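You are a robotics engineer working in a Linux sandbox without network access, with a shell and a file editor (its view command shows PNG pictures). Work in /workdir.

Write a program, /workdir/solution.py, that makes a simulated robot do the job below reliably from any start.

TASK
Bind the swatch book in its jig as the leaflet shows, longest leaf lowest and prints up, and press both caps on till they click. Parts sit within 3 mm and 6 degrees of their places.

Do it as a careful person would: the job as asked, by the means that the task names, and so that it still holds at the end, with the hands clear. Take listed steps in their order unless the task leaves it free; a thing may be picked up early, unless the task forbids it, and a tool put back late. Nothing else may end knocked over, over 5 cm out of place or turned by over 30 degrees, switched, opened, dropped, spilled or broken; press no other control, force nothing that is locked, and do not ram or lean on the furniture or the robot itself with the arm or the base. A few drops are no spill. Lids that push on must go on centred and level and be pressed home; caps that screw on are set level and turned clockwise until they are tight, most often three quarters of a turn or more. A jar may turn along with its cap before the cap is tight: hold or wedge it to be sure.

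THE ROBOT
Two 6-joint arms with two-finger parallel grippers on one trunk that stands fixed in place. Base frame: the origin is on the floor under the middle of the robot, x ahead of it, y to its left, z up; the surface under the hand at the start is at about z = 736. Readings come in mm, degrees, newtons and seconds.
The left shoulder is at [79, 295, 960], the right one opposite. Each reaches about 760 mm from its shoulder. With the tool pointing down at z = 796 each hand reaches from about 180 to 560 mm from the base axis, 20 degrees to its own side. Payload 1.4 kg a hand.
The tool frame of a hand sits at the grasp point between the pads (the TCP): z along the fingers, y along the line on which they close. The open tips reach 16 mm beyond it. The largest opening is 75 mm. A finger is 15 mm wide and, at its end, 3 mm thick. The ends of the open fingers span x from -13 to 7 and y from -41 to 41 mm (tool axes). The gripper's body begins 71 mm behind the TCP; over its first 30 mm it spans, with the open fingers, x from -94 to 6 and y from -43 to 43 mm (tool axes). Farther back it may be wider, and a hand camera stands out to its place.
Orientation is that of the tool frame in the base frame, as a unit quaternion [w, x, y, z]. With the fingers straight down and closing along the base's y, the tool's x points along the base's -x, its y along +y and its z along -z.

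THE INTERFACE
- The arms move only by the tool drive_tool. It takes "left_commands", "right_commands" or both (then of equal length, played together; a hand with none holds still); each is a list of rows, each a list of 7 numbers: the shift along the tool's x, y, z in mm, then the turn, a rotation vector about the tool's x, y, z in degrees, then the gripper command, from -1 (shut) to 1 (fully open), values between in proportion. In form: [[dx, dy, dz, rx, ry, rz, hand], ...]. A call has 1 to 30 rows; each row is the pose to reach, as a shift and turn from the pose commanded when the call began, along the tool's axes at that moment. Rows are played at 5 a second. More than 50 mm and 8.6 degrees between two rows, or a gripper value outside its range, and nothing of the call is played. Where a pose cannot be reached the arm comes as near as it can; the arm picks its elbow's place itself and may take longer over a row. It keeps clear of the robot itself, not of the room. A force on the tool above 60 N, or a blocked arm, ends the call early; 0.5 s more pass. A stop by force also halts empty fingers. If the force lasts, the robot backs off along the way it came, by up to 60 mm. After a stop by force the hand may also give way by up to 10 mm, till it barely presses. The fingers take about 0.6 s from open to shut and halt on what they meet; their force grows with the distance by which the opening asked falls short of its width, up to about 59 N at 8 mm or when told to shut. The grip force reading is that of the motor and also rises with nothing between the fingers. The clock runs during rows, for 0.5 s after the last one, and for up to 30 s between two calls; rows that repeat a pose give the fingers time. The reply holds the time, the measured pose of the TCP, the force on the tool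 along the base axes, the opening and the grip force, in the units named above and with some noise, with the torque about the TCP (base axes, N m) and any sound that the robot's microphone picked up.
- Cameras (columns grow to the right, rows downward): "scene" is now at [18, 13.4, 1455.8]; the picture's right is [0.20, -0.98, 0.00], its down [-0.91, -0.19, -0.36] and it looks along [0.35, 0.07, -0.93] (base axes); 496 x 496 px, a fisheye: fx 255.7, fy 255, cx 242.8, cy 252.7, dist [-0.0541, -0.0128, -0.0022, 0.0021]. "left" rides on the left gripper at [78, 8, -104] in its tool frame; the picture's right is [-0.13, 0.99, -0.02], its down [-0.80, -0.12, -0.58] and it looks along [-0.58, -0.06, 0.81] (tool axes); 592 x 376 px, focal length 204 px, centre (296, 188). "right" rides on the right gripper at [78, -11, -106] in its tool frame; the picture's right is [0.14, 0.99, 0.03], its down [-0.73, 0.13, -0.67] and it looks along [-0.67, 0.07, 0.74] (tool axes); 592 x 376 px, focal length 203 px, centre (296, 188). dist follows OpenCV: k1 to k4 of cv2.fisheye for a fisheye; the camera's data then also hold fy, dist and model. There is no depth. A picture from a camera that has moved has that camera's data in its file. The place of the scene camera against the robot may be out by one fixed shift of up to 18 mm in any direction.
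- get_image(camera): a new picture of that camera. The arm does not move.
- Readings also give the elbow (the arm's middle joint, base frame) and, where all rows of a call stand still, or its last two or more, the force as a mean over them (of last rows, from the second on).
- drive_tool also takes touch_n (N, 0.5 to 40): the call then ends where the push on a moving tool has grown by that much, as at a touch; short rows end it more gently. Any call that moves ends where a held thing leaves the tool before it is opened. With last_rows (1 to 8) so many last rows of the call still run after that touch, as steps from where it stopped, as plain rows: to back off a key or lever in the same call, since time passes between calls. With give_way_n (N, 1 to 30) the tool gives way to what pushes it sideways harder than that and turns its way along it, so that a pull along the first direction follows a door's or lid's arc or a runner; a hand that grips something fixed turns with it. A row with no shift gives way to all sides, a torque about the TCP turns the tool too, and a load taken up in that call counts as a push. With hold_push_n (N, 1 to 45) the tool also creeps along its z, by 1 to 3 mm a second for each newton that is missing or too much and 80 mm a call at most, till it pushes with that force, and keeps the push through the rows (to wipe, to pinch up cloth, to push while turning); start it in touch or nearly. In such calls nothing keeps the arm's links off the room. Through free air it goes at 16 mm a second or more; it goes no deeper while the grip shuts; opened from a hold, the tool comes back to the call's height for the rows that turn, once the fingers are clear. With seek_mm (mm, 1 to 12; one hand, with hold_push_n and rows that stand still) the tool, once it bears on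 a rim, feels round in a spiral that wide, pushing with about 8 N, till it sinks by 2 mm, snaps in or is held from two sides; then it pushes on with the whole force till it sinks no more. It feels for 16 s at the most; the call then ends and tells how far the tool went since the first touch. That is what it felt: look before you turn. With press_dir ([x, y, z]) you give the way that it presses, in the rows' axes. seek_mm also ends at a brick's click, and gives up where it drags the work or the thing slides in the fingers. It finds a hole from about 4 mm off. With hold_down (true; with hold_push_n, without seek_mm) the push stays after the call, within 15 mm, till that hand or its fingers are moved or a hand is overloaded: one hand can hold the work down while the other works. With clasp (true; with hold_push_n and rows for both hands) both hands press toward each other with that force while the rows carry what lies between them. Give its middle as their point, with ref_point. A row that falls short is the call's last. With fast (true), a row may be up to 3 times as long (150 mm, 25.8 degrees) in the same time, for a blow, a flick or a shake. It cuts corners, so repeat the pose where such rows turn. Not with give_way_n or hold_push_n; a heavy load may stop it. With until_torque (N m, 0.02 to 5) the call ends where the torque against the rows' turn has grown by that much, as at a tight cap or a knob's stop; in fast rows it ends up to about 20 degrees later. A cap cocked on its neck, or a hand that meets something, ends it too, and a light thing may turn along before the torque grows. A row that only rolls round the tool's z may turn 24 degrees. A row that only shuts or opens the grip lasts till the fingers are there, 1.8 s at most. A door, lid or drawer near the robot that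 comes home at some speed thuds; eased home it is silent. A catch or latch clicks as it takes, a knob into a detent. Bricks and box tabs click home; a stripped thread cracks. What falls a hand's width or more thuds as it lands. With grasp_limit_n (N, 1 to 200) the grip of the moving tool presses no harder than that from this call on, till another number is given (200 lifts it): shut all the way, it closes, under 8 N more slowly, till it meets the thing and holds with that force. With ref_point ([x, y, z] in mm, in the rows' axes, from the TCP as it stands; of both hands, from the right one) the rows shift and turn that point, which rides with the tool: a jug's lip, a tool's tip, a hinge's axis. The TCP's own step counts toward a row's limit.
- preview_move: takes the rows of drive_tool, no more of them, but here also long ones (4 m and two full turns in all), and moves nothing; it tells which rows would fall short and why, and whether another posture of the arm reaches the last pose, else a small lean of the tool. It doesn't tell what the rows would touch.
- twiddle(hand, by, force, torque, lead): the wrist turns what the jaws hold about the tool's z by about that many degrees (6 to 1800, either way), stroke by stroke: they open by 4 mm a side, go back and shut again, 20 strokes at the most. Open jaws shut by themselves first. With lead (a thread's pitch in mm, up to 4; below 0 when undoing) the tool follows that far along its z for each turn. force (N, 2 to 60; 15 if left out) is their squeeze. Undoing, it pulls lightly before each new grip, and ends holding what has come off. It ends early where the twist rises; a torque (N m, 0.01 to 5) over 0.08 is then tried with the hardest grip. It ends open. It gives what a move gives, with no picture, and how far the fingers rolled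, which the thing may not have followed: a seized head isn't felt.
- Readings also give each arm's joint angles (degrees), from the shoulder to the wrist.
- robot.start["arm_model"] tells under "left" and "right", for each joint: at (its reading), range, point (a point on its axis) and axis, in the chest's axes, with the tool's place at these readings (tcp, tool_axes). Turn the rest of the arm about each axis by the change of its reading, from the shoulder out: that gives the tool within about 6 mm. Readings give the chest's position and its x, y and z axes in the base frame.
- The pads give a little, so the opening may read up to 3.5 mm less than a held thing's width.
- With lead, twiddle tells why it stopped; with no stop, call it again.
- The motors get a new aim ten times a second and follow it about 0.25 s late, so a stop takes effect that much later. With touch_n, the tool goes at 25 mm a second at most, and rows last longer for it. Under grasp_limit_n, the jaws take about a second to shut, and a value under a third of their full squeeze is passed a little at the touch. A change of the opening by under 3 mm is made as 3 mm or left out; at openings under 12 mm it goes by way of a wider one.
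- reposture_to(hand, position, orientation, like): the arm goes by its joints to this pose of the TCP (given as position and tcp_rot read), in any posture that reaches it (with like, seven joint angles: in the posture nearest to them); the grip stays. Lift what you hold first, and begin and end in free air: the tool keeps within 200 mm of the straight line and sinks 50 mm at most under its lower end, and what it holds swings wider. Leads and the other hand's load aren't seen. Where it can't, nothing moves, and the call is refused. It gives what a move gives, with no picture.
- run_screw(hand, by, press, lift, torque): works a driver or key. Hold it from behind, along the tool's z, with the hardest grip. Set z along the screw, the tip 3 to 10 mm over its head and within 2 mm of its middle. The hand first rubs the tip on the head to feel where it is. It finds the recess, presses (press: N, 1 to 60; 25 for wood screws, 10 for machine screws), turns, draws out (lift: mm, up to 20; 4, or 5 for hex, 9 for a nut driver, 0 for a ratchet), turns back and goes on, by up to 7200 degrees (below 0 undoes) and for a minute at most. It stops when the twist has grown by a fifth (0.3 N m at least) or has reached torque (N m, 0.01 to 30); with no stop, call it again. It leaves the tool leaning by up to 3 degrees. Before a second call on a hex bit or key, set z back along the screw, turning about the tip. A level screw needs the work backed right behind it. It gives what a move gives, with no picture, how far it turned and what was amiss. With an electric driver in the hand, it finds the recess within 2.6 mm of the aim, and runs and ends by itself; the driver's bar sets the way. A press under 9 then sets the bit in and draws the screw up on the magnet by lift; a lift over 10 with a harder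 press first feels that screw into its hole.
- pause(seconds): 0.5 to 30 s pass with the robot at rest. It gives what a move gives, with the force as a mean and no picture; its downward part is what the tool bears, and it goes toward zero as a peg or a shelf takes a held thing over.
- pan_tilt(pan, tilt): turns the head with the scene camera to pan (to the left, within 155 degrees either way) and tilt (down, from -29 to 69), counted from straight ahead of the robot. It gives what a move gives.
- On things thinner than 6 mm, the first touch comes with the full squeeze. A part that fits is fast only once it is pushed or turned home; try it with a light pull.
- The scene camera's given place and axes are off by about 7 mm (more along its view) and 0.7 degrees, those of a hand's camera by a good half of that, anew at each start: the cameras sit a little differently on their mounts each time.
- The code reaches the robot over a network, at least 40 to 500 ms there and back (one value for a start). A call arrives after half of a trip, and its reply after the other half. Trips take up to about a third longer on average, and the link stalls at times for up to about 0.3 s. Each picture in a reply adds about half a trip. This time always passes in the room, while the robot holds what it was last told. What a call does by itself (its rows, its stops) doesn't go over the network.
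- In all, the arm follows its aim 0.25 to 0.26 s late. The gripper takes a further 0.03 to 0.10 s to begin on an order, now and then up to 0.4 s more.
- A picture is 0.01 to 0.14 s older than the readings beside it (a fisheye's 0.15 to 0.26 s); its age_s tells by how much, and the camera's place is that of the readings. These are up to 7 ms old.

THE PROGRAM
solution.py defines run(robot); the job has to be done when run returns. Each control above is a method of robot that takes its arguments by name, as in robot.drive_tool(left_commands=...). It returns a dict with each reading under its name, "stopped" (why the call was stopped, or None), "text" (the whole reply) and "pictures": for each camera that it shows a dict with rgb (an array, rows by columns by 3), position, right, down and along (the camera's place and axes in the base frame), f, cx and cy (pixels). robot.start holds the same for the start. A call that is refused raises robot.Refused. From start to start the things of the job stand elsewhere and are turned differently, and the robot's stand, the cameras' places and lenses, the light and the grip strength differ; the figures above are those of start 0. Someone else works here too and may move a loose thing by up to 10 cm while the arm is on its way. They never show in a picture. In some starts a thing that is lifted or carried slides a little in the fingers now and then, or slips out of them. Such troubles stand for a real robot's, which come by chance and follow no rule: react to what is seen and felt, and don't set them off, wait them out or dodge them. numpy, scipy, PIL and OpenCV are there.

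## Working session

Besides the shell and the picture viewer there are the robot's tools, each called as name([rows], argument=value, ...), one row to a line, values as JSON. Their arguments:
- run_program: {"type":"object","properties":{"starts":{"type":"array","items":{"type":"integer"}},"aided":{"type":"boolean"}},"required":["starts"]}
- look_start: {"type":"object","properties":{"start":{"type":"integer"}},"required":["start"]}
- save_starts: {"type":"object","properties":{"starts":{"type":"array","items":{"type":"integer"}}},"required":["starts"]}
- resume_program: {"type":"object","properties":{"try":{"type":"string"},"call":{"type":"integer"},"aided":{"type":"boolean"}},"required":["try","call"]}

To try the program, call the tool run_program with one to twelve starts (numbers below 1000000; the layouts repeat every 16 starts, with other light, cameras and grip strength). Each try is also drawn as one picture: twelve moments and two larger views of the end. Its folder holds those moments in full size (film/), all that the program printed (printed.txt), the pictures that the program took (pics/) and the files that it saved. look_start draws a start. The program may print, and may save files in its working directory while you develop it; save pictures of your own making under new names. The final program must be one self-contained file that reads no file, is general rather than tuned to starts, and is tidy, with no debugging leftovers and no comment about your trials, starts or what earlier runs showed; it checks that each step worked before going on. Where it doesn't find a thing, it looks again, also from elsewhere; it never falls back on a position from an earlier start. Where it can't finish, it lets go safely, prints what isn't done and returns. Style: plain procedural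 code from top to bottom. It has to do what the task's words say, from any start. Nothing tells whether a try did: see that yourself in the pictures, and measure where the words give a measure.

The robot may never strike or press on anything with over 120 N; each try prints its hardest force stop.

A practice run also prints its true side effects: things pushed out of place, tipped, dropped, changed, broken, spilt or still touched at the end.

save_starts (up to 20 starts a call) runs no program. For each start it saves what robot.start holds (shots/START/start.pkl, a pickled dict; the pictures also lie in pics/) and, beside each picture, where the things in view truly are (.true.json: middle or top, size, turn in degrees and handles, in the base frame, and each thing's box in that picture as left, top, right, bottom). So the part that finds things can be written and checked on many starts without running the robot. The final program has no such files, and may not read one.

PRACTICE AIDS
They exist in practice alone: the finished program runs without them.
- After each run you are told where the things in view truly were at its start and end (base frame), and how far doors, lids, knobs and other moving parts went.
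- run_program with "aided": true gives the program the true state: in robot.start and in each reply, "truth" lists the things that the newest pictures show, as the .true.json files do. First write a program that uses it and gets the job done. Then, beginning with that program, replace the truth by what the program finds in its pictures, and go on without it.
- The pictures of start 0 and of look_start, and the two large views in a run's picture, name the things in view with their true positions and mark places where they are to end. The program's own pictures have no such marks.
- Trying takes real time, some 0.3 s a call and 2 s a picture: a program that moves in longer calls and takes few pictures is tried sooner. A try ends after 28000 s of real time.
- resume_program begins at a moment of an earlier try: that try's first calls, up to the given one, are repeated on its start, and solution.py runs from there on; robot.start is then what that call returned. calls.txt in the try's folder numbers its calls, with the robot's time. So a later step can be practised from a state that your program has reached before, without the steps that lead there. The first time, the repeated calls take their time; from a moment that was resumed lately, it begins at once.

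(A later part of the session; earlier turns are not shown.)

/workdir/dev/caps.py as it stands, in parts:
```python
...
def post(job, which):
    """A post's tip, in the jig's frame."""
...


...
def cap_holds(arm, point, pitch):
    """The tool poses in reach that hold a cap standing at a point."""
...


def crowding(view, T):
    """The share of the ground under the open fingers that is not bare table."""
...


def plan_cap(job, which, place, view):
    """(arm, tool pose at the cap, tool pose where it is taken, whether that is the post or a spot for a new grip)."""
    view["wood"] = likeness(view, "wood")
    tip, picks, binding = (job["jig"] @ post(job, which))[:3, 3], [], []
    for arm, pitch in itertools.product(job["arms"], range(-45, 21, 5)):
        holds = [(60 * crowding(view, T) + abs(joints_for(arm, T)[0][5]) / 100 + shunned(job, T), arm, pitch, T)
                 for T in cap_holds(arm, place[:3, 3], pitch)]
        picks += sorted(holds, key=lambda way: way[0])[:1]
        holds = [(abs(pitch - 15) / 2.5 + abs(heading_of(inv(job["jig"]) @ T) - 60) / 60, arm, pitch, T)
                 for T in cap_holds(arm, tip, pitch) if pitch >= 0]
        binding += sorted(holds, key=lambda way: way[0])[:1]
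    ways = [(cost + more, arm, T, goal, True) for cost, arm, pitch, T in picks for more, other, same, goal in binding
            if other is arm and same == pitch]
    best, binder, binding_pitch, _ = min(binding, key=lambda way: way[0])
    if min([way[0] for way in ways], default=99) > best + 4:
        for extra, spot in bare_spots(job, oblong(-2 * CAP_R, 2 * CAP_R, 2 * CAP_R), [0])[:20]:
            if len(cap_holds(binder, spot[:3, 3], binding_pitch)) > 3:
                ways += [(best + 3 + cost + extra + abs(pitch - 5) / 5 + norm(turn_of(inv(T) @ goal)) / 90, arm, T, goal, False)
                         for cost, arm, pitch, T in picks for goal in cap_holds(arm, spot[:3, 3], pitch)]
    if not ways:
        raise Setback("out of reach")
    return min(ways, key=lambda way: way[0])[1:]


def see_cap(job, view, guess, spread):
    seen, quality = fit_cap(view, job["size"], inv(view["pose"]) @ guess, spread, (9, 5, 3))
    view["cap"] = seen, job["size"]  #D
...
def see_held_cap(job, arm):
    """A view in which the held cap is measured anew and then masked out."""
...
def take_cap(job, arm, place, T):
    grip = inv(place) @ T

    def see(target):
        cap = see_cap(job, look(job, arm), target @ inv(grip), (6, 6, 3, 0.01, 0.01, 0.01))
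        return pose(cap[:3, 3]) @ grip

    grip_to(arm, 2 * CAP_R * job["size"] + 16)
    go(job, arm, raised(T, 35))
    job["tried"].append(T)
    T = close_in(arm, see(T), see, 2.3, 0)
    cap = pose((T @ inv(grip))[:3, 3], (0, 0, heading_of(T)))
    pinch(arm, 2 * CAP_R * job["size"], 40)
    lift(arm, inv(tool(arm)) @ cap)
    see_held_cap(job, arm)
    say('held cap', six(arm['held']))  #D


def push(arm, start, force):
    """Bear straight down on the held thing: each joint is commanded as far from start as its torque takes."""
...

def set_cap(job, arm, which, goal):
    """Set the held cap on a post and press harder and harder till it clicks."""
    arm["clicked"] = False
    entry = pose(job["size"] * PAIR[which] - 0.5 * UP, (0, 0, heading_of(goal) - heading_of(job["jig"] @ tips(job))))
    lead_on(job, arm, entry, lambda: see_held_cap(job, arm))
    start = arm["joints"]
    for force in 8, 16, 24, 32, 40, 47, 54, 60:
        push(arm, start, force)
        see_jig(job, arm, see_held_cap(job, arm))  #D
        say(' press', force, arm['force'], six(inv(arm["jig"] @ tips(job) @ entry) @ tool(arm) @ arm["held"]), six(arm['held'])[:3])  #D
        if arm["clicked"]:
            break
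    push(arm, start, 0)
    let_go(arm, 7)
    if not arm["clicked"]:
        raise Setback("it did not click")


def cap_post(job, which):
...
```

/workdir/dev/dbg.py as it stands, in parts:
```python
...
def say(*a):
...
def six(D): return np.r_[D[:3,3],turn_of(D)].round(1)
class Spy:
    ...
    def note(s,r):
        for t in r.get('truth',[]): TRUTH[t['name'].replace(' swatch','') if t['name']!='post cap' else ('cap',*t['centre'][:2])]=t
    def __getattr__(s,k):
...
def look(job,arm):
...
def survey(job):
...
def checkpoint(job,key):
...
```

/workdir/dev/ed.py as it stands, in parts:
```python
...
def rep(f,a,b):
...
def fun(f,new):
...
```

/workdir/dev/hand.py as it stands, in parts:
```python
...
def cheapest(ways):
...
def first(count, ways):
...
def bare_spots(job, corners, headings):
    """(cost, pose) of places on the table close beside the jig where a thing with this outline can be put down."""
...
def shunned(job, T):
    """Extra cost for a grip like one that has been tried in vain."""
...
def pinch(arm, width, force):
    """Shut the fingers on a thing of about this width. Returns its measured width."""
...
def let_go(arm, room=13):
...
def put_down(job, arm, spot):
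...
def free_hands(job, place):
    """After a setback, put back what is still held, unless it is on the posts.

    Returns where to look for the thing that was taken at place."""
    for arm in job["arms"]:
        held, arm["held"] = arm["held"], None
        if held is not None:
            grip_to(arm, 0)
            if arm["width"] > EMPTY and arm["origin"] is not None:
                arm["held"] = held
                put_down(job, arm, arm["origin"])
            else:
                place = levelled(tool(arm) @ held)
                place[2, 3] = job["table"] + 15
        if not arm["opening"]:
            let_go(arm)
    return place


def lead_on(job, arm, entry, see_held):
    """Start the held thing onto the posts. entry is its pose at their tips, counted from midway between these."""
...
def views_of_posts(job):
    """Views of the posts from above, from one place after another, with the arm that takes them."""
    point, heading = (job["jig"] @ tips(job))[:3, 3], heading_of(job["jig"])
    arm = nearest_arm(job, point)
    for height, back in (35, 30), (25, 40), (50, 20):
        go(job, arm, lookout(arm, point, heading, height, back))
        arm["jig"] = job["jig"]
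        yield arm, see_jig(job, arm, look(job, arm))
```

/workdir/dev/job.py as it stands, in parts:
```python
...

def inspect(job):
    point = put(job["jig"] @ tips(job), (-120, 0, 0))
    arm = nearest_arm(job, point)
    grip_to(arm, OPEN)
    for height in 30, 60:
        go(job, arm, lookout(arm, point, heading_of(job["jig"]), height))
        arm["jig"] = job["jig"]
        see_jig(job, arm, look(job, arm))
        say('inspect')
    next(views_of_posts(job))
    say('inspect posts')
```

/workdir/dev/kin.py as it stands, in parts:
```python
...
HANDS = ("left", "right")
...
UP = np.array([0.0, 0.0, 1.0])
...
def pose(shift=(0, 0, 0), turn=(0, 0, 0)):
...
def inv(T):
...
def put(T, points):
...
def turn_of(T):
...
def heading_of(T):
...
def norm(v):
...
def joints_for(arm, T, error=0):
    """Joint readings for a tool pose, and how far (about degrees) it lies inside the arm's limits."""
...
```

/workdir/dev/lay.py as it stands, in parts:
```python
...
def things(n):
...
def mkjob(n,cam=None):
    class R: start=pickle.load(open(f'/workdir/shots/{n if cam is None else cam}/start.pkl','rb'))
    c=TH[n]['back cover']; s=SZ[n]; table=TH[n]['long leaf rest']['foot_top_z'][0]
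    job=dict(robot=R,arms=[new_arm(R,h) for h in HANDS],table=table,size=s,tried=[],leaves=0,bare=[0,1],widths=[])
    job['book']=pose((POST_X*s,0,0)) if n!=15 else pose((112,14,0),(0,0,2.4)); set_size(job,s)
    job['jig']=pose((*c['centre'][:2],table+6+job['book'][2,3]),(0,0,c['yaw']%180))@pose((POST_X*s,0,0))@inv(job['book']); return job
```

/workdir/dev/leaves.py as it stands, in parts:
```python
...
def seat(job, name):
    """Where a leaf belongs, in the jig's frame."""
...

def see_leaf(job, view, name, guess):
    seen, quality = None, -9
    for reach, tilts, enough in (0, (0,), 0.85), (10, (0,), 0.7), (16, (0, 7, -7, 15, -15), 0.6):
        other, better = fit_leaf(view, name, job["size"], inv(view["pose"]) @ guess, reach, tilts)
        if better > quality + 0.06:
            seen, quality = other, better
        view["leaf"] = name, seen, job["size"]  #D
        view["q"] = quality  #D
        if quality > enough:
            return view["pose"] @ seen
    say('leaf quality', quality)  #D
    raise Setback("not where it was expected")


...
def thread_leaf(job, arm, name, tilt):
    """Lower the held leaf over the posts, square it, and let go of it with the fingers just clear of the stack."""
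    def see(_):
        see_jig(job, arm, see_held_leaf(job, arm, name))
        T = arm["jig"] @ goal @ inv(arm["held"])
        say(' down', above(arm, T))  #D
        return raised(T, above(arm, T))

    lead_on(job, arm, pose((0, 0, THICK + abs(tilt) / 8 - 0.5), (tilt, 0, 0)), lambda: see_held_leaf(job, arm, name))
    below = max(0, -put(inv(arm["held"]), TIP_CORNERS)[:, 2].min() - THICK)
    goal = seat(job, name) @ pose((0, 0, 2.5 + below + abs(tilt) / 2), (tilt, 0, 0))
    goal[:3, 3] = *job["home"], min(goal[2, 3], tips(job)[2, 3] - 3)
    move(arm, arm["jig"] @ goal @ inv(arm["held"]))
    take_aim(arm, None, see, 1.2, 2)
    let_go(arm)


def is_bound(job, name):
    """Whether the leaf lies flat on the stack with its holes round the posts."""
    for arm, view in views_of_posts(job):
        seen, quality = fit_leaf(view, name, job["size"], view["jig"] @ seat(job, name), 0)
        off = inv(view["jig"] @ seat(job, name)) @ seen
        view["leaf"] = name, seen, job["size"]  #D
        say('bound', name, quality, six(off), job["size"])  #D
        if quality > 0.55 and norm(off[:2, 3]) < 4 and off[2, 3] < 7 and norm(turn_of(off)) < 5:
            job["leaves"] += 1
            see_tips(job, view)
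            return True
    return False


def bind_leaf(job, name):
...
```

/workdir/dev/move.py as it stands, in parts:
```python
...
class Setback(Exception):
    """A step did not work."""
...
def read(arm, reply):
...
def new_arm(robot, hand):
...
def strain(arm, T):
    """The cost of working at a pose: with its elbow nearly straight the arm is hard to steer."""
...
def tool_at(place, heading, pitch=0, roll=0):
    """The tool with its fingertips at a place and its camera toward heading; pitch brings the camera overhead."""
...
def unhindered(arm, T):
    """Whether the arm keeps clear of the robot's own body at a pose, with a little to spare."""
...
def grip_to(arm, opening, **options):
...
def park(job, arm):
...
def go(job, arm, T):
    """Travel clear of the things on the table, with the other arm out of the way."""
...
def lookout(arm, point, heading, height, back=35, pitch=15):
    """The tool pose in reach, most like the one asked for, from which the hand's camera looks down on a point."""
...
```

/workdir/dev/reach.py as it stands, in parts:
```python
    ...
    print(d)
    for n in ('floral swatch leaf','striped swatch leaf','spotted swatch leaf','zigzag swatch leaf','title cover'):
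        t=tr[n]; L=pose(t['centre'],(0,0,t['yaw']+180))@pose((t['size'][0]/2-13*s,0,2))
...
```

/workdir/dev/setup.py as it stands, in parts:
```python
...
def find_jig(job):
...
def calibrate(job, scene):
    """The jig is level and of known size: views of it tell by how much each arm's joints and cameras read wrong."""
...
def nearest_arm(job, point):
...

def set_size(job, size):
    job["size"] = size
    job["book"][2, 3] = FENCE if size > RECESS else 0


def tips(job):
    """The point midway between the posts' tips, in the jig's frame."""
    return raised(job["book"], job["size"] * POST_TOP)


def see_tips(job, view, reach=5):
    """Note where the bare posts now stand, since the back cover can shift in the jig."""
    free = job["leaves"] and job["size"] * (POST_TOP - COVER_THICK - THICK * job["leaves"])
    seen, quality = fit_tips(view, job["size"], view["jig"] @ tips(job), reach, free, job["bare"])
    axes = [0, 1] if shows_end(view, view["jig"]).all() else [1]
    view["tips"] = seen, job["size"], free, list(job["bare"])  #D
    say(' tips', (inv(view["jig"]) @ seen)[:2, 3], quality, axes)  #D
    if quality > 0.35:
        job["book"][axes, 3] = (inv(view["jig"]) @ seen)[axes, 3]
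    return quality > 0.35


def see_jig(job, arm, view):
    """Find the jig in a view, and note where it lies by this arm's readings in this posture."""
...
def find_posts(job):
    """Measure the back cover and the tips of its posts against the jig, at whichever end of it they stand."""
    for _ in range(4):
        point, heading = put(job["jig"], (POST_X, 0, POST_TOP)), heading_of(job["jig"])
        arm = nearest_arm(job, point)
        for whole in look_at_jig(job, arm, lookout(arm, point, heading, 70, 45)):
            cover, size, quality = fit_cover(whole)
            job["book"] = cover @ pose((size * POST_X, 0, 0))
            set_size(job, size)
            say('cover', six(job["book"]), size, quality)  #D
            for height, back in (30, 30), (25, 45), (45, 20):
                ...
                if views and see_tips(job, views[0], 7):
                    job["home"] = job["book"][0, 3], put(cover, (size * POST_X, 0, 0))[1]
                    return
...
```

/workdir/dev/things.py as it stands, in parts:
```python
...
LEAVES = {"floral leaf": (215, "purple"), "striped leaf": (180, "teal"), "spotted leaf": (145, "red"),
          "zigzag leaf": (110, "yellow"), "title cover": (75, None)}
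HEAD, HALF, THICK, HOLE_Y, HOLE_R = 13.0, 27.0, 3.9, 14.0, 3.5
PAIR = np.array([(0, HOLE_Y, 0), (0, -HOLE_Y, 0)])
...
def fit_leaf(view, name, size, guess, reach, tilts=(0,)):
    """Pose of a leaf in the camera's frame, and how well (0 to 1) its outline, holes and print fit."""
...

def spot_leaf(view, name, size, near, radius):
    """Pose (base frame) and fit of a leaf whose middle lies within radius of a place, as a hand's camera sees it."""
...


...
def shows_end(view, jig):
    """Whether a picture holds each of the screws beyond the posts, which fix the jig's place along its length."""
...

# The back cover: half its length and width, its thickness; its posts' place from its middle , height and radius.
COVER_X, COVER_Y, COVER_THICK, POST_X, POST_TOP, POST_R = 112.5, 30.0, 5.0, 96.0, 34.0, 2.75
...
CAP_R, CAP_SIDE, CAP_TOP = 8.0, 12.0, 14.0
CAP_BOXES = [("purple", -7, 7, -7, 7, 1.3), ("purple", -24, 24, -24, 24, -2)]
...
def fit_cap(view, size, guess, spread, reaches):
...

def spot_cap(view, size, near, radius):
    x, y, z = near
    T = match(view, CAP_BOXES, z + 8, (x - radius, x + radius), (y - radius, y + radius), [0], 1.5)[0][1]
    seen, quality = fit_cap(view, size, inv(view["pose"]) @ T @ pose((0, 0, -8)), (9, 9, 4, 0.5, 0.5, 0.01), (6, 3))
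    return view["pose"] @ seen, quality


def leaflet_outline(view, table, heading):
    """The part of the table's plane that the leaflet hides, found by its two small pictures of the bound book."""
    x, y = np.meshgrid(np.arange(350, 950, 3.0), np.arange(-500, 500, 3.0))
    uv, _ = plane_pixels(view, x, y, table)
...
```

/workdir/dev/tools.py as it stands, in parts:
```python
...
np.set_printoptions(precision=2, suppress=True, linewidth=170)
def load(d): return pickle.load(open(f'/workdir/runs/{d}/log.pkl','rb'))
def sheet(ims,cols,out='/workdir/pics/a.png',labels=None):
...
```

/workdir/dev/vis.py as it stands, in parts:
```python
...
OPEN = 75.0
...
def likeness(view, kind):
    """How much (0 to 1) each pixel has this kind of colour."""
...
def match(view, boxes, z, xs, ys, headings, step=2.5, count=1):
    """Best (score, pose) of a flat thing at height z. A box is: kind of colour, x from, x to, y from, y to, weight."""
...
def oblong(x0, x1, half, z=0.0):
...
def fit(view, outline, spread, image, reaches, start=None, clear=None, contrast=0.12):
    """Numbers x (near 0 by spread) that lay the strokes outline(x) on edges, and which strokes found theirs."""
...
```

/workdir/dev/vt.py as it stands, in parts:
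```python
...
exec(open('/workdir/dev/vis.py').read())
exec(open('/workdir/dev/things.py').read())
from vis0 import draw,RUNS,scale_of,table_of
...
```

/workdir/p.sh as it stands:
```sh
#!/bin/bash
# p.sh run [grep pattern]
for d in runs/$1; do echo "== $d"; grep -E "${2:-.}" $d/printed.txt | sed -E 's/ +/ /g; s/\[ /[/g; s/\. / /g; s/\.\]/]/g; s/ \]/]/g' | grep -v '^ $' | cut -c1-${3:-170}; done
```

```bash
cd /workdir/dev && python3 - <<'P'
from ed import *
rep('setup.py','def tips(job):','''def shift_book(job, x, y):
    """Note that the posts stand here in the jig's frame. Pushed aside, they swing the back cover about its far end."""
    _, home_y, heading = job["home"]
    job["book"] = pose((x, y, job["book"][2, 3]), (0, 0, heading + np.degrees((y - home_y) / (2 * POST_X))))


def tips(job):''')
rep('setup.py','''    axes = [0, 1] if shows_end(view, view["jig"]).all() else [1]
''','''    x, y, _ = (inv(view["jig"]) @ seen)[:3, 3]
''')
rep('setup.py',', quality, axes)  #D',', quality, shows_end(view, view["jig"]).all())  #D')
rep('setup.py','''        job["book"][axes, 3] = (inv(view["jig"]) @ seen)[axes, 3]
''','''        shift_book(job, x if shows_end(view, view["jig"]).all() else job["book"][0, 3], y)
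''')
rep('setup.py','''            set_size(job, size)
''','''            job["home"] = [*job["book"][:2, 3], heading_of(cover)]
            set_size(job, size)
''')
rep('setup.py','''job["home"] = job["book"][0, 3], put(cover, (size * POST_X, 0, 0))[1]''','''job["home"][0] = job["book"][0, 3]''')
rep('leaves.py','''    goal = seat(job, name) @ pose((0, 0, 2.5 + below + abs(tilt) / 2), (tilt, 0, 0))
    goal[:3, 3] = *job["home"], min(goal[2, 3], tips(job)[2, 3] - 3)
''','''    height = min(seat(job, name)[2, 3] + 2.5 + below + abs(tilt) / 2, tips(job)[2, 3] - 3)
    goal = pose((*job["home"][:2], height), (0, 0, job["home"][2])) @ pose(turn=(tilt, 0, 0))
''')
fun('leaves.py','''
def see_leaf(job, view, name, guess):
    seen, quality = leaf_near(view, name, job["size"], inv(view["pose"]) @ guess)
    if quality < 0.6:
        say('leaf quality', quality)  #D
        raise Setback("not where it was expected")
    return view["pose"] @ seen
''')
rep('things.py','def spot_leaf','''def leaf_near(view, name, size, guess):
    """Like fit_leaf, searching no farther from the guess than it has to."""
    seen, quality = None, -9
    for reach, tilts, enough in (0, (0,), 0.85), (10, (0,), 0.7), (16, (0, 7, -7, 15, -15), 0):
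        other, better = fit_leaf(view, name, size, guess, reach, tilts)
        if better > quality + 0.06:
            seen, quality = other, better
        if quality > enough:
            break
    view["leaf"] = name, seen, size  #D
    view["q"] = quality  #D
    return seen, quality


def spot_leaf''')
fun('leaves.py','''
def is_bound(job, name):
    """Whether the leaf lies flat on the stack with its holes round the posts."""
    for view in views_of_posts(job):
        seen, quality = leaf_near(view, name, job["size"], view["jig"] @ seat(job, name))
        off = inv(view["jig"] @ seat(job, name)) @ seen
        say('bound', name, quality, six(off), job["size"])  #D
        if quality > 0.6 and norm(off[:2, 3]) < 13 and off[2, 3] < 7 and norm(turn_of(off)) < 5:
            job["leaves"] += 1
            shift_book(job, *(inv(view["jig"]) @ seen)[:2, 3])
            see_tips(job, view, 3)
            return True
    return False
''')
rep('hand.py','''"""Views of the posts from above, from one place after another, with the arm that takes them."""''','''"""Views of the posts from above, from one place after another."""''')
rep('hand.py','yield arm, see_jig','yield see_jig')
# caps
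fun('things.py','''
def spot_cap(view, size, near, radius):
    """Pose (base frame) and fit of a cap within radius of a place on the table, or on something that lies there."""
    (x, y, z), fits = near, []
    for height in 0, 12, 24, 36:
        T = match(view, CAP_BOXES, z + height + 8, (x - radius, x + radius), (y - radius, y + radius), [0], 1.5)[0][1]
        seen, quality = fit_cap(view, size, inv(view["pose"]) @ T @ pose((0, 0, -8)), (9, 9, 5, 0.5, 0.5, 0.01), (6, 3))
        fits.append((view["pose"] @ seen, quality - 0.1 * (height > 0)))
    return max(fits, key=lambda fit: fit[1])
''')
fun('caps.py','''
def plan_cap(job, which, place, view):
    """(arm, tool pose at the cap, tool pose where it is taken, whether that is the post or a spot for a new grip)."""
    view["wood"] = likeness(view, "wood")
    tip, picks, binding = (job["jig"] @ post(job, which))[:3, 3], [], []
    for arm, pitch in itertools.product(job["arms"], range(-45, 21, 5)):
        holds = cheapest((60 * crowding(view, T) + strain(arm, T) / 2 + abs(joints_for(arm, T)[0][5]) / 100
                          + shunned(job, T), arm, pitch, T) for T in cap_holds(arm, place[:3, 3], pitch))
        picks += first(1, (hold for hold in holds if unhindered(arm, hold[3])))
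        binding += cheapest((abs(pitch - 15) / 2.5 + strain(arm, T) + abs(heading_of(inv(job["jig"]) @ T) - 60) / 60,
                             arm, pitch, T) for T in cap_holds(arm, tip, pitch) if pitch >= 0)[:1]
    ways = [(cost + more, arm, T, goal, True) for cost, arm, pitch, T in picks for more, other, same, goal in binding
            if other is arm and same == pitch]
    for best, binder, binding_pitch, _ in cheapest(binding)[:1]:
        if ways and cheapest(ways)[0][0] < best + 5:
            break
        for extra, spot in bare_spots(job, oblong(-2 * CAP_R, 2 * CAP_R, 2 * CAP_R), [0])[:20]:
            onward = sorted(strain(binder, T) for T in cap_holds(binder, spot[:3, 3], binding_pitch))[3:4]
            ways += [(best + 4 + cost + extra + more + abs(pitch - 5) / 5 + norm(turn_of(inv(T) @ goal)) / 90,
                      arm, T, goal, False)
                     for more in onward for cost, arm, pitch, T in picks for goal in cap_holds(arm, spot[:3, 3], pitch)]
    for _, arm, T, goal, binds in cheapest(ways):
        if unhindered(arm, goal):
            return arm, T, goal, binds
    raise Setback("out of reach")
''')
rep('caps.py','pinch(arm, 2 * CAP_R * job["size"], 40)','pinch(arm, 2 * CAP_R * job["size"], 55)')
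fun('caps.py','''
def set_cap(job, arm, which, goal):
    """Set the held cap on a post and press harder and harder till it clicks."""
    arm["clicked"] = False
    entry = pose(job["size"] * PAIR[which] - 0.5 * UP, (0, 0, heading_of(goal) - heading_of(job["jig"] @ tips(job))))
    lead_on(job, arm, entry, lambda: see_held_cap(job, arm))
    start = arm["joints"]
    for force in range(8, 73, 8):
        push(arm, start, force)
        say(' press', force, arm['force'])  #D
        if arm["clicked"] or arm["force"][2] > 48:
            break
    push(arm, start, 9)  # the fingers bear down lightly till they open, or they would pull the cap off again
    say(' eased', arm['force'])  #D
    let_go(arm, 7)
    if not arm["clicked"]:
        raise Setback("it did not click")
''')
rep('caps.py','''                set_cap(job, arm, which, goal)
''','''                place = job["jig"] @ post(job, which)
                set_cap(job, arm, which, goal)
                job["bare"].remove(which)
''')
rep('hand.py','''                put_down(job, arm, arm["origin"])
''','''                place = arm["origin"]
                put_down(job, arm, place)
''')
open('job.py','w').write('''# ---------------------------------------------------------------- the job


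def stand_clear(job):
    """Let go of whatever is held and take both hands away."""
    for _ in range(3):
        try:
            free_hands(job, None)
            for arm in job["arms"]:
                park(job, arm)
            return
        except (Setback, job["robot"].Refused) as trouble:
            print(f"while standing clear: {trouble}")


def run(robot):
    job = {"robot": robot, "arms": [new_arm(robot, hand) for hand in HANDS], "table": 740.0, "head_error": np.eye(4),
           "leaflet": None, "widths": [], "leaves": 0, "bare": [0, 1]}
    try:
        calibrate(job, find_jig(job))
        find_posts(job)
        for name in LEAVES:
            checkpoint(job, name)  #D
            bind_leaf(job, name)
        for which in 0, 1:
            checkpoint(job, which)  #D
            cap_post(job, which)
        print("The book is bound, and both caps have clicked.")
        inspect(job)  #D
    except (Setback, robot.Refused) as trouble:
        undone = list(LEAVES)[job["leaves"]:] + ["a cap"] * len(job["bare"])
        print(f"Stopped: {trouble}. Not in place: {', '.join(undone)}.")
    stand_clear(job)
    survey(job)  #D
''')
open('dbg.py','a').write('''
def inspect(job):
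    point = put(job["jig"] @ tips(job), (-120, 0, 0)); arm = nearest_arm(job, point); grip_to(arm, OPEN)
    go(job, arm, lookout(arm, point, heading_of(job["jig"]), 45)); arm["jig"] = job["jig"]
    see_jig(job, arm, look(job, arm)); say('inspect')
    next(views_of_posts(job)); say('inspect posts')
''')
P
cat > score.py <<'P'
"score.py glob: end state by the logged truth"
import sys,re,os
from tools import *
for d in sorted(glob.glob('/workdir/runs/'+sys.argv[1]),key=lambda s:(s.split('_start')[0],int(s.split('start')[1]))):
    r=os.path.basename(d); txt=open(d+'/printed.txt').read()
    print(r,'L%d'%(int(r.split('start')[1])%16),'BOUND' if 'is bound' in txt else 'FAIL','CRASH'*('Traceback' in txt or 'Error' in txt),re.findall(r'#\d+',txt)[-1],'setbacks',[(a,b[:22]) for a,b in re.findall(r'#(\d+) SETBACK (?:stopped.*\): )?(.*)',txt)][:6],'pop'*txt.count('pop'),'dips',len(re.findall('entered[^\n]*\]\n',txt)),'picks %d/%d'%(txt.count(' high '),txt.count('width')),end=' ')
    if not os.path.exists(d+'/log.pkl'): print('nolog'); continue
    D=load(r); first={}; last={}
    for e in D['log']:
        for t in e['truth'] or []: first.setdefault(t['name'],t); last[t['name']]=t
    if 'back cover' not in last: print(); continue
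    c=last['back cover']; s=D['job'].get('size',1); a=np.radians(c['yaw']%180); R=np.array([[np.cos(a),np.sin(a)],[-np.sin(a),np.cos(a)]]); o=[]
    for k,L in ('floral swatch leaf',215),('striped swatch leaf',180),('spotted swatch leaf',145),('zigzag swatch leaf',110),('title cover',75):
        if k in last: x,y=R@np.subtract(last[k]['centre'],c['centre'])[:2]-[s*(96+13-L/2),0]; o.append('%.1f,%.1f,%d'%(x,y,(last[k]['yaw']-c['yaw']+180)%360-180))
    caps={tuple(t['centre'][:2]):t['foot_top_z'][1]-c['foot_top_z'][1] for e in D['log'][-2:] for t in e['truth'] if t['name']=='post cap'}
    print('\n    ',' '.join(o),'caps',list(caps.values()),'moved',{k[:5]:int(np.linalg.norm(np.subtract(last[k]['centre'],first[k]['centre']))) for k in last if k[:4] in('back','long','shor')})
P
cd .. && ./build.sh setup hand leaves caps job dbg && python3 dev/lint.py && cd dev && python3 -W ignore score.py '02[13]_start[14367]'
```

```text
unused {'CAP_TOP'}
long [522, 1157, 1225, 1402, 1509, 1513, 1515, 1519, 1524, 1530, 1532, 1535] 1552 lines
021_start1 L1 FAIL  #644 setbacks [('234', 'the fingers did not ge'), ('381', 'the fingers did not ge'), ('478', 'not where it was expec')]  dips 0 picks 18/10 
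     0.6,-0.2,0 -0.0,-0.6,0 0.6,0.9,0 1.1,1.4,0 1.4,-0.0,-1 caps [6.0, 6.0] moved {'long ': 0, 'back ': 1, 'short': 5}
021_start4 L4 FAIL  #632 setbacks [('449', 'the fingers did not ge')]  dips 0 picks 21/12 
     0.5,-1.0,1 0.6,0.3,0 0.7,-0.3,0 0.8,-0.0,0 0.9,0.3,0 caps [6.0, 6.0] moved {'short': 0, 'long ': 3, 'back ': 3}
023_start3 L3 FAIL  #516 setbacks [] poppop dips 8 picks 13/12 
     -0.4,-0.1,-1 0.2,0.8,0 -0.2,0.8,-1 0.3,0.7,-1 -0.3,-0.2,-1 caps [7.0, 7.0] moved {'long ': 1, 'back ': 1, 'short': 3}
023_start6 L6 FAIL  #505 setbacks []  dips 9 picks 18/12 
     0.5,-0.2,0 1.3,0.2,1 0.0,0.8,0 0.7,0.3,1 0.4,0.8,0 caps [6.0, 6.0] moved {'long ': 4, 'short': 4, 'back ': 1}
023_start7 L7 FAIL  #545 setbacks []  dips 11 picks 11/10 
     -0.4,-0.1,0 0.3,0.1,0 0.0,0.2,0 0.7,0.3,0 -0.5,0.5,0 caps [5.0, 5.0] moved {'short': 1, 'long ': 1, 'back ': 1}
```

run_program(starts=[11,12], aided=true)

```text
start 11: the program ran to its end; ended at 1239 s after 526 calls; force stops 0; side effects: none; picture: runs/027_start11/film.png
truly, at the start (base frame, mm): floral swatch leaf middle [490.0, 263.0, 771.0], turned -67.0 degrees; striped swatch leaf middle [450.0, -300.0, 771.0], turned 111.0 degrees; spotted swatch leaf middle [572.0, 298.0, 771.0], turned -67.0 degrees; zigzag swatch leaf middle [394.0, 239.0, 771.0], turned -80.0 degrees; title cover middle [539.0, -267.0, 771.0], turned -56.0 degrees; post cap middle [351.0, 10.0, 756.0], turned -2.0 degrees; post cap middle [754.0, -247.0, 756.0], turned 69.0 degrees; short leaf rest middle [494.0, -284.0, 759.0], turned -69.0 degrees; long leaf rest middle [490.0, 263.0, 759.0], turned -67.0 degrees
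truly, at the end (base frame, mm): floral swatch leaf middle [482.0, 4.0, 766.0], turned -97.0 degrees; striped swatch leaf middle [484.0, 22.0, 770.0], turned -97.0 degrees; spotted swatch leaf middle [486.0, 41.0, 774.0], turned -97.0 degrees; zigzag swatch leaf middle [488.0, 59.0, 778.0], turned -97.0 degrees; title cover middle [490.0, 77.0, 783.0], turned -97.0 degrees; post cap middle [478.0, 105.0, 793.0], turned -31.0 degrees; short leaf rest middle [494.0, -284.0, 759.0], turned -69.0 degrees; long leaf rest middle [497.0, 265.0, 759.0], turned -67.0 degrees

start 12: the program ran to its end; ended at 1500 s after 635 calls; force stops 0; side effects: none; picture: runs/027_start12/film.png
truly, at the start (base frame, mm): floral swatch leaf middle [509.0, 392.0, 766.0], turned -72.0 degrees; striped swatch leaf middle [365.0, -257.0, 767.0], turned 87.0 degrees; spotted swatch leaf middle [599.0, 421.0, 766.0], turned -72.0 degrees; zigzag swatch leaf middle [418.0, 362.0, 760.0], turned -72.0 degrees; title cover middle [453.0, -257.0, 767.0], turned 85.0 degrees; post cap middle [464.0, -374.0, 751.0], turned 77.0 degrees; post cap middle [485.0, -107.0, 751.0], turned -79.0 degrees; short leaf rest middle [410.0, -259.0, 755.0], turned -93.0 degrees; long leaf rest middle [521.0, 373.0, 754.0], turned -52.0 degrees
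truly, at the end (base frame, mm): floral swatch leaf middle [483.0, 45.0, 757.0], turned -94.0 degrees; striped swatch leaf middle [484.0, 62.0, 761.0], turned -94.0 degrees; spotted swatch leaf middle [485.0, 80.0, 765.0], turned -93.0 degrees; zigzag swatch leaf middle [486.0, 97.0, 769.0], turned -93.0 degrees; title cover middle [487.0, 114.0, 773.0], turned -94.0 degrees; post cap middle [474.0, 140.0, 783.0], turned 58.0 degrees; post cap middle [502.0, 138.0, 784.0], turned 172.0 degrees; short leaf rest middle [410.0, -259.0, 755.0], turned -93.0 degrees; long leaf rest middle [521.0, 373.0, 754.0], turned -52.0 degrees
```

```bash
cd /workdir/dev && python3 -W ignore score.py '027*'
```

```text
027_start11 L11 FAIL  #525 setbacks [('482', 'out of reach'), ('488', 'out of reach'), ('494', 'out of reach'), ('500', 'out of reach'), ('506', 'out of reach'), ('513', 'out of reach')]  dips 7 picks 13/9 
     0.5,-0.7,0 0.1,-0.5,0 0.8,-0.2,0 0.4,-0.0,0 -0.0,0.2,0 caps [7.0, -31.0] moved {'short': 0, 'long ': 7, 'back ': 3}
027_start12 L12 FAIL  #632 setbacks [('433', 'it did not click'), ('557', 'it did not click'), ('567', 'not found'), ('580', 'not found'), ('593', 'not found'), ('606', 'not found')] poppop dips 8 picks 20/14 
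     1.6,-0.8,0 1.1,-0.6,0 1.5,-0.3,1 1.0,-0.2,1 0.5,0.0,0 caps [6.0, 7.0] moved {'short': 0, 'long ': 0, 'back ': 0}
```

```bash
cd /workdir; ./p.sh 027_start12 . 125 | sed -n '/CHECKPOINT 0/,/#567/p' | grep -v hover;  ./p.sh 027_start11 . 125 | sed -n '/CHECKPOINT 0/,/#483/p' | grep -v hover | head -30
```

```text
#355 CHECKPOINT 0
#358 scene caps [(0.79, array([464., -380])), (0.78, array([488., -116])), (0.41, array([466., -48])), (0.35, array([500., -5
#360 found cap 1 [452.2 -388.7 743.4 -0.1 -0.1 -0]
#363 spots 27
#363 plan right [453.6 -389 765 -15.3 -174.4 -0.7] [392.5 39.5 768.7 -15.3 -174.4 -0.7] False
#377 high 3.06 [-0.9 -0.6 -3.2 -0.4 -0.4 0] 0 0.5
#383 high 0.372 [0.4 -0.4 -0.3 -0 -0.2 -0.1] 0 2
#384 width 14.8 16
#386 held cap [-0.8 0 22.1 -179.7 -0.1 -8.3]
#396 found cap 1 [394.3 36.7 744 -0 -0 -0]
#396 plan left [394.3 32.7 765.1 -119.3 -119.3 -15.7] [480.1 124.1 808.3 -129.9 -109 -17.1] True
#407 high -1.34 [0.1 -0.5 1.5 -0.2 0.8 0.1] 0 0.5
#408 width 14.7 16
#410 held cap [-1.9 -0 20.1 -178.2 0.1 -24.2]
#413 tips [95.7 0.17] 0.641 True
#424 entered [0 -0 -6 0 -0.9 0]
#425 press 8 [-3.8, 1.9, 6.8]
#426 press 16 [-4.9, 2.7, 15.3]
#427 press 24 [-2.8, 1.7, 23.1]
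#428 press 32 [-4.3, 2.7, 30.4]
#429 press 40 [-3.4, 1.9, 36.4]
#430 REPLY ['heard: snap']
#430 press 48 [-3.6, 2.3, 42.4]
#431 REPLY ['heard: pop']
#431 eased [1.4, -1.6, 8.3]
#433 SETBACK it did not click
cap: it did not click
#435 found cap 1 [485.2 130.9 772 0.1 0.2 -0]
#435 plan left [484.5 126.9 793.1 -129.9 -109 -17.1] [479.9 124.3 808.3 -129.9 -109 -17.1] True
#447 high -2.88 [-0.5 -0.5 3 0.1 1.7 0.5] 0 0.5
#453 high 1.89 [0.5 1.1 -1.8 -0.3 0.1 -0] 0 -0.941
#454 width 14.6 16
#456 held cap [-1.7 -0.3 23.1 -178.4 -0 -23.4]
#458 tips [95.77 -0.8] 0.594 True
#471 entered [-0.2 0 -5.1 -0.1 -1.2 -0]
#472 press 8 [-5.4, 3.7, 6.2]
#473 press 16 [1.4, -0.4, 14.5]
#474 press 24 [-5.0, 3.9, 22.1]
#475 press 32 [1.1, -0.6, 30.3]
#476 REPLY ['heard: snap']
#476 press 40 [0.8, 1.7, 34.8]
#477 eased [-1.9, 1.4, 7.0]
#479 CHECKPOINT 1
#482 scene caps [(0.76, array([488., -116])), (0.76, array([502., 136])), (0.44, array([464., -54])), (0.36, array([500., -52
#485 found cap 1 [484.4 -118 741.1 -0 0.1 0]
#488 spots 27
#488 plan right [484.4 -119.4 762.7 -124.7 -124.7 -5.4] [391.7 38.5 768.7 -100.9 -144 -4.4] False
#497 high -3.2 [-1 -1.8 3.1 0.5 -0.3 0.2] 0 0.5
#502 high -1.86 [-0.5 -1.5 1.8 0.2 -0.2 0.1] 0 -1
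#503 width 14.8 16
#505 held cap [0.3 0.3 19.7 179.7 -0.3 6.7]
#515 found cap 1 [398.7 34.1 744.3 0 -0.1 -0]
#515 plan left [402.5 35.5 765.4 28.7 -162.7 3.8] [508.2 122.2 808.3 -139.6 -97.8 -18.4] True
#529 high -0.438 [-0 0.3 0.4 -0.3 -0.4 -0.1] 0 0.5
#530 width 14.8 16
#532 held cap [-1.4 -0 21.2 -178.2 -0.1 -23.3]
#536 tips [96.11 -0.1] 0.688 True
#545 entered [0.2 -0.3 -3.3 0.1 0.3 -0.1]
#547 entered [0.2 -0 -7.4 0.2 -0.4 -0.1] again
#548 press 8 [-2.1, 1.8, 7.6]
#549 press 16 [0.3, -1.2, 15.6]
#550 press 24 [-4.9, 3.9, 24.8]
#551 press 32 [1.6, -0.1, 30.0]
#552 press 40 [-4.0, 2.8, 36.7]
#553 press 48 [-3.7, 4.0, 44.2]
#554 REPLY ['heard: snap']
#554 press 56 [-3.5, 2.6, 51.4]
#555 REPLY ['heard: pop']
#555 eased [0.0, 0.3, 7.6]
#557 SETBACK it did not click
cap: it did not click
#559 found cap 1 [485.6 130.1 771.5 0 0.2 -0]
#562 scene caps [(0.74, array([502., 136])), (0.42, array([464., -54])), (0.36, array([500., -54])), (0.0, array([226., -52])
#565 found cap 0.409 [462.7 -38.8 739.8 -0 -0.1 -0]
#567 found cap 0.545 [497.6 -50.6 751.1 -0.1 0 -0]
#416 CHECKPOINT 0
#420 scene caps [(1.0, array([352., 8])), (0.87, array([752., -248])), (0.41, array([496., -92])), (0.4, array([452., -104]))
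#423 found cap 1 [349.8 13 752.6 -0.1 0.2 0]
#423 plan left [350.5 9 773.8 -107.9 -128.6 -14.2] [478.8 96.1 816.8 -139.6 -97.8 -18.4] True
#438 high 3.01 [0.8 -0.5 -2.9 -0.9 -0.3 -0.1] 0 0.5
#447 high 2.5 [0.3 0.2 -2.6 -0.2 -0.5 0] 0 2
#448 width 15.8 16.9
#450 held cap [-1.5 -0.3 24.2 -178.5 0.2 -21.4]
#453 tips [93.52 -8] 0.625 True
#467 entered [-0.1 0.1 -6 -0.7 -0.1 -0]
#468 press 8 [0.2, -0.5, 7.0]
#469 press 16 [0.3, -0.4, 14.7]
#470 REPLY ['heard: snap']
#470 press 24 [-2.1, 1.3, 22.8]
#471 eased [1.9, -2.1, 10.5]
#473 CHECKPOINT 1
#476 scene caps [(0.94, array([500., 108])), (0.87, array([752., -248])), (0.44, array([496., -90])), (0.39, array([452., -10
#479 found cap 1 [756.6 -256.6 749.7 -0.1 -0.2 -0]
#482 spots 42
#482 SETBACK out of reach
cap: out of reach
#485 found cap 1 [752.8 -257.4 746.5 -0.1 -0.2 -0]
#488 spots 42
#488 SETBACK out of reach
cap: out of reach
#491 found cap 1 [755.4 -255.4 748.9 -0.1 -0.2 -0]
#494 spots 42
#494 SETBACK out of reach
cap: out of reach
#497 found cap 1 [751.3 -257.9 747.3 -0.1 -0.1 -0]
```

```bash
cd /workdir; cd dev; python3 - <<'P'
from lay import *
job=mkjob(11); arm=job['arms'][1]
print([(n,[int(np.hypot(t['centre'][0]-60,abs(t['centre'][1])-300)) for k,t in TH[n].items() if k[0]=='cap']) for n in range(16)])
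for s in 27,43: print([k for k in things(s) if k[0]=='cap'])
P=np.array([754,-247,750.+7])
for pitch in -35,-40,-45,-50,-55,-60:
    o=[]
    for roll in 0,10,20,30,40:
        Ts=[tool_at(P,h,pitch,roll) for h in range(90,270,3)]; T=max(Ts,key=lambda T:joints_for(arm,T)[1]); q,room=joints_for(arm,T)
        o.append('room %4.1f e%d cam %2d'%(room,q[2],put(T,(84,0,-105))[2]-750))
    print(pitch,' | '.join(o))
M=np.array([mkjob(n)['arms'][1]['mount'][:3,3] for n in range(16)]); print(M.min(0),M.max(0))
P
ls ../runs/027_start11/film
```

```text
[(0, [361, 508]), (1, [531, 392]), (2, [445, 362]), (3, [360, 489]), (4, [384, 518]), (5, [566, 539]), (6, [412, 433]), (7, [316, 550]), (8, [557, 499, 591, 607, 643]), (9, [321, 325]), (10, [390, 475]), (11, [410, 696]), (12, [410, 466]), (13, [562, 474]), (14, [262, 407]), (15, [538, 382])]
[('cap', 351.0, 10.0)]
[('cap', 351.0, 10.0), ('cap', 754.0, -247.0)]
-35 room -16.7 e13 cam 57 | room -14.2 e13 cam 56 | room -7.7 e13 cam 54 | room  0.7 e24 cam 50 | room  9.2 e51 cam 45
-40 room -9.8 e13 cam 45 | room -7.9 e13 cam 44 | room -2.7 e13 cam 43 | room  4.3 e39 cam 40 | room 11.5 e55 cam 36
-45 room -3.4 e13 cam 32 | room -1.8 e13 cam 32 | room  2.3 e32 cam 31 | room  8.0 e48 cam 29 | room 13.9 e60 cam 26
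-50 room  2.6 e33 cam 20 | room  3.8 e37 cam 20 | room  7.0 e46 cam 19 | room 11.5 e55 cam 18 | room 16.3 e63 cam 17
-55 room  8.0 e48 cam  7 | room  8.9 e50 cam  7 | room 11.4 e55 cam  7 | room 14.8 e61 cam  7 | room 18.4 e67 cam  7
-60 room 12.8 e58 cam -5 | room 13.4 e59 cam -5 | room 15.2 e62 cam -4 | room 17.7 e66 cam -3 | room 20.3 e70 cam -2
[  75.86  -14.88 -108.7 ] [  88.68   -3.63 -103.12]
00_0s.png
01_49s.png
02_104s.png
03_223s.png
04_314s.png
05_464s.png
06_638s.png
07_747s.png
08_907s.png
09_1076s.png
10_1185s.png
11_1239s.png
```

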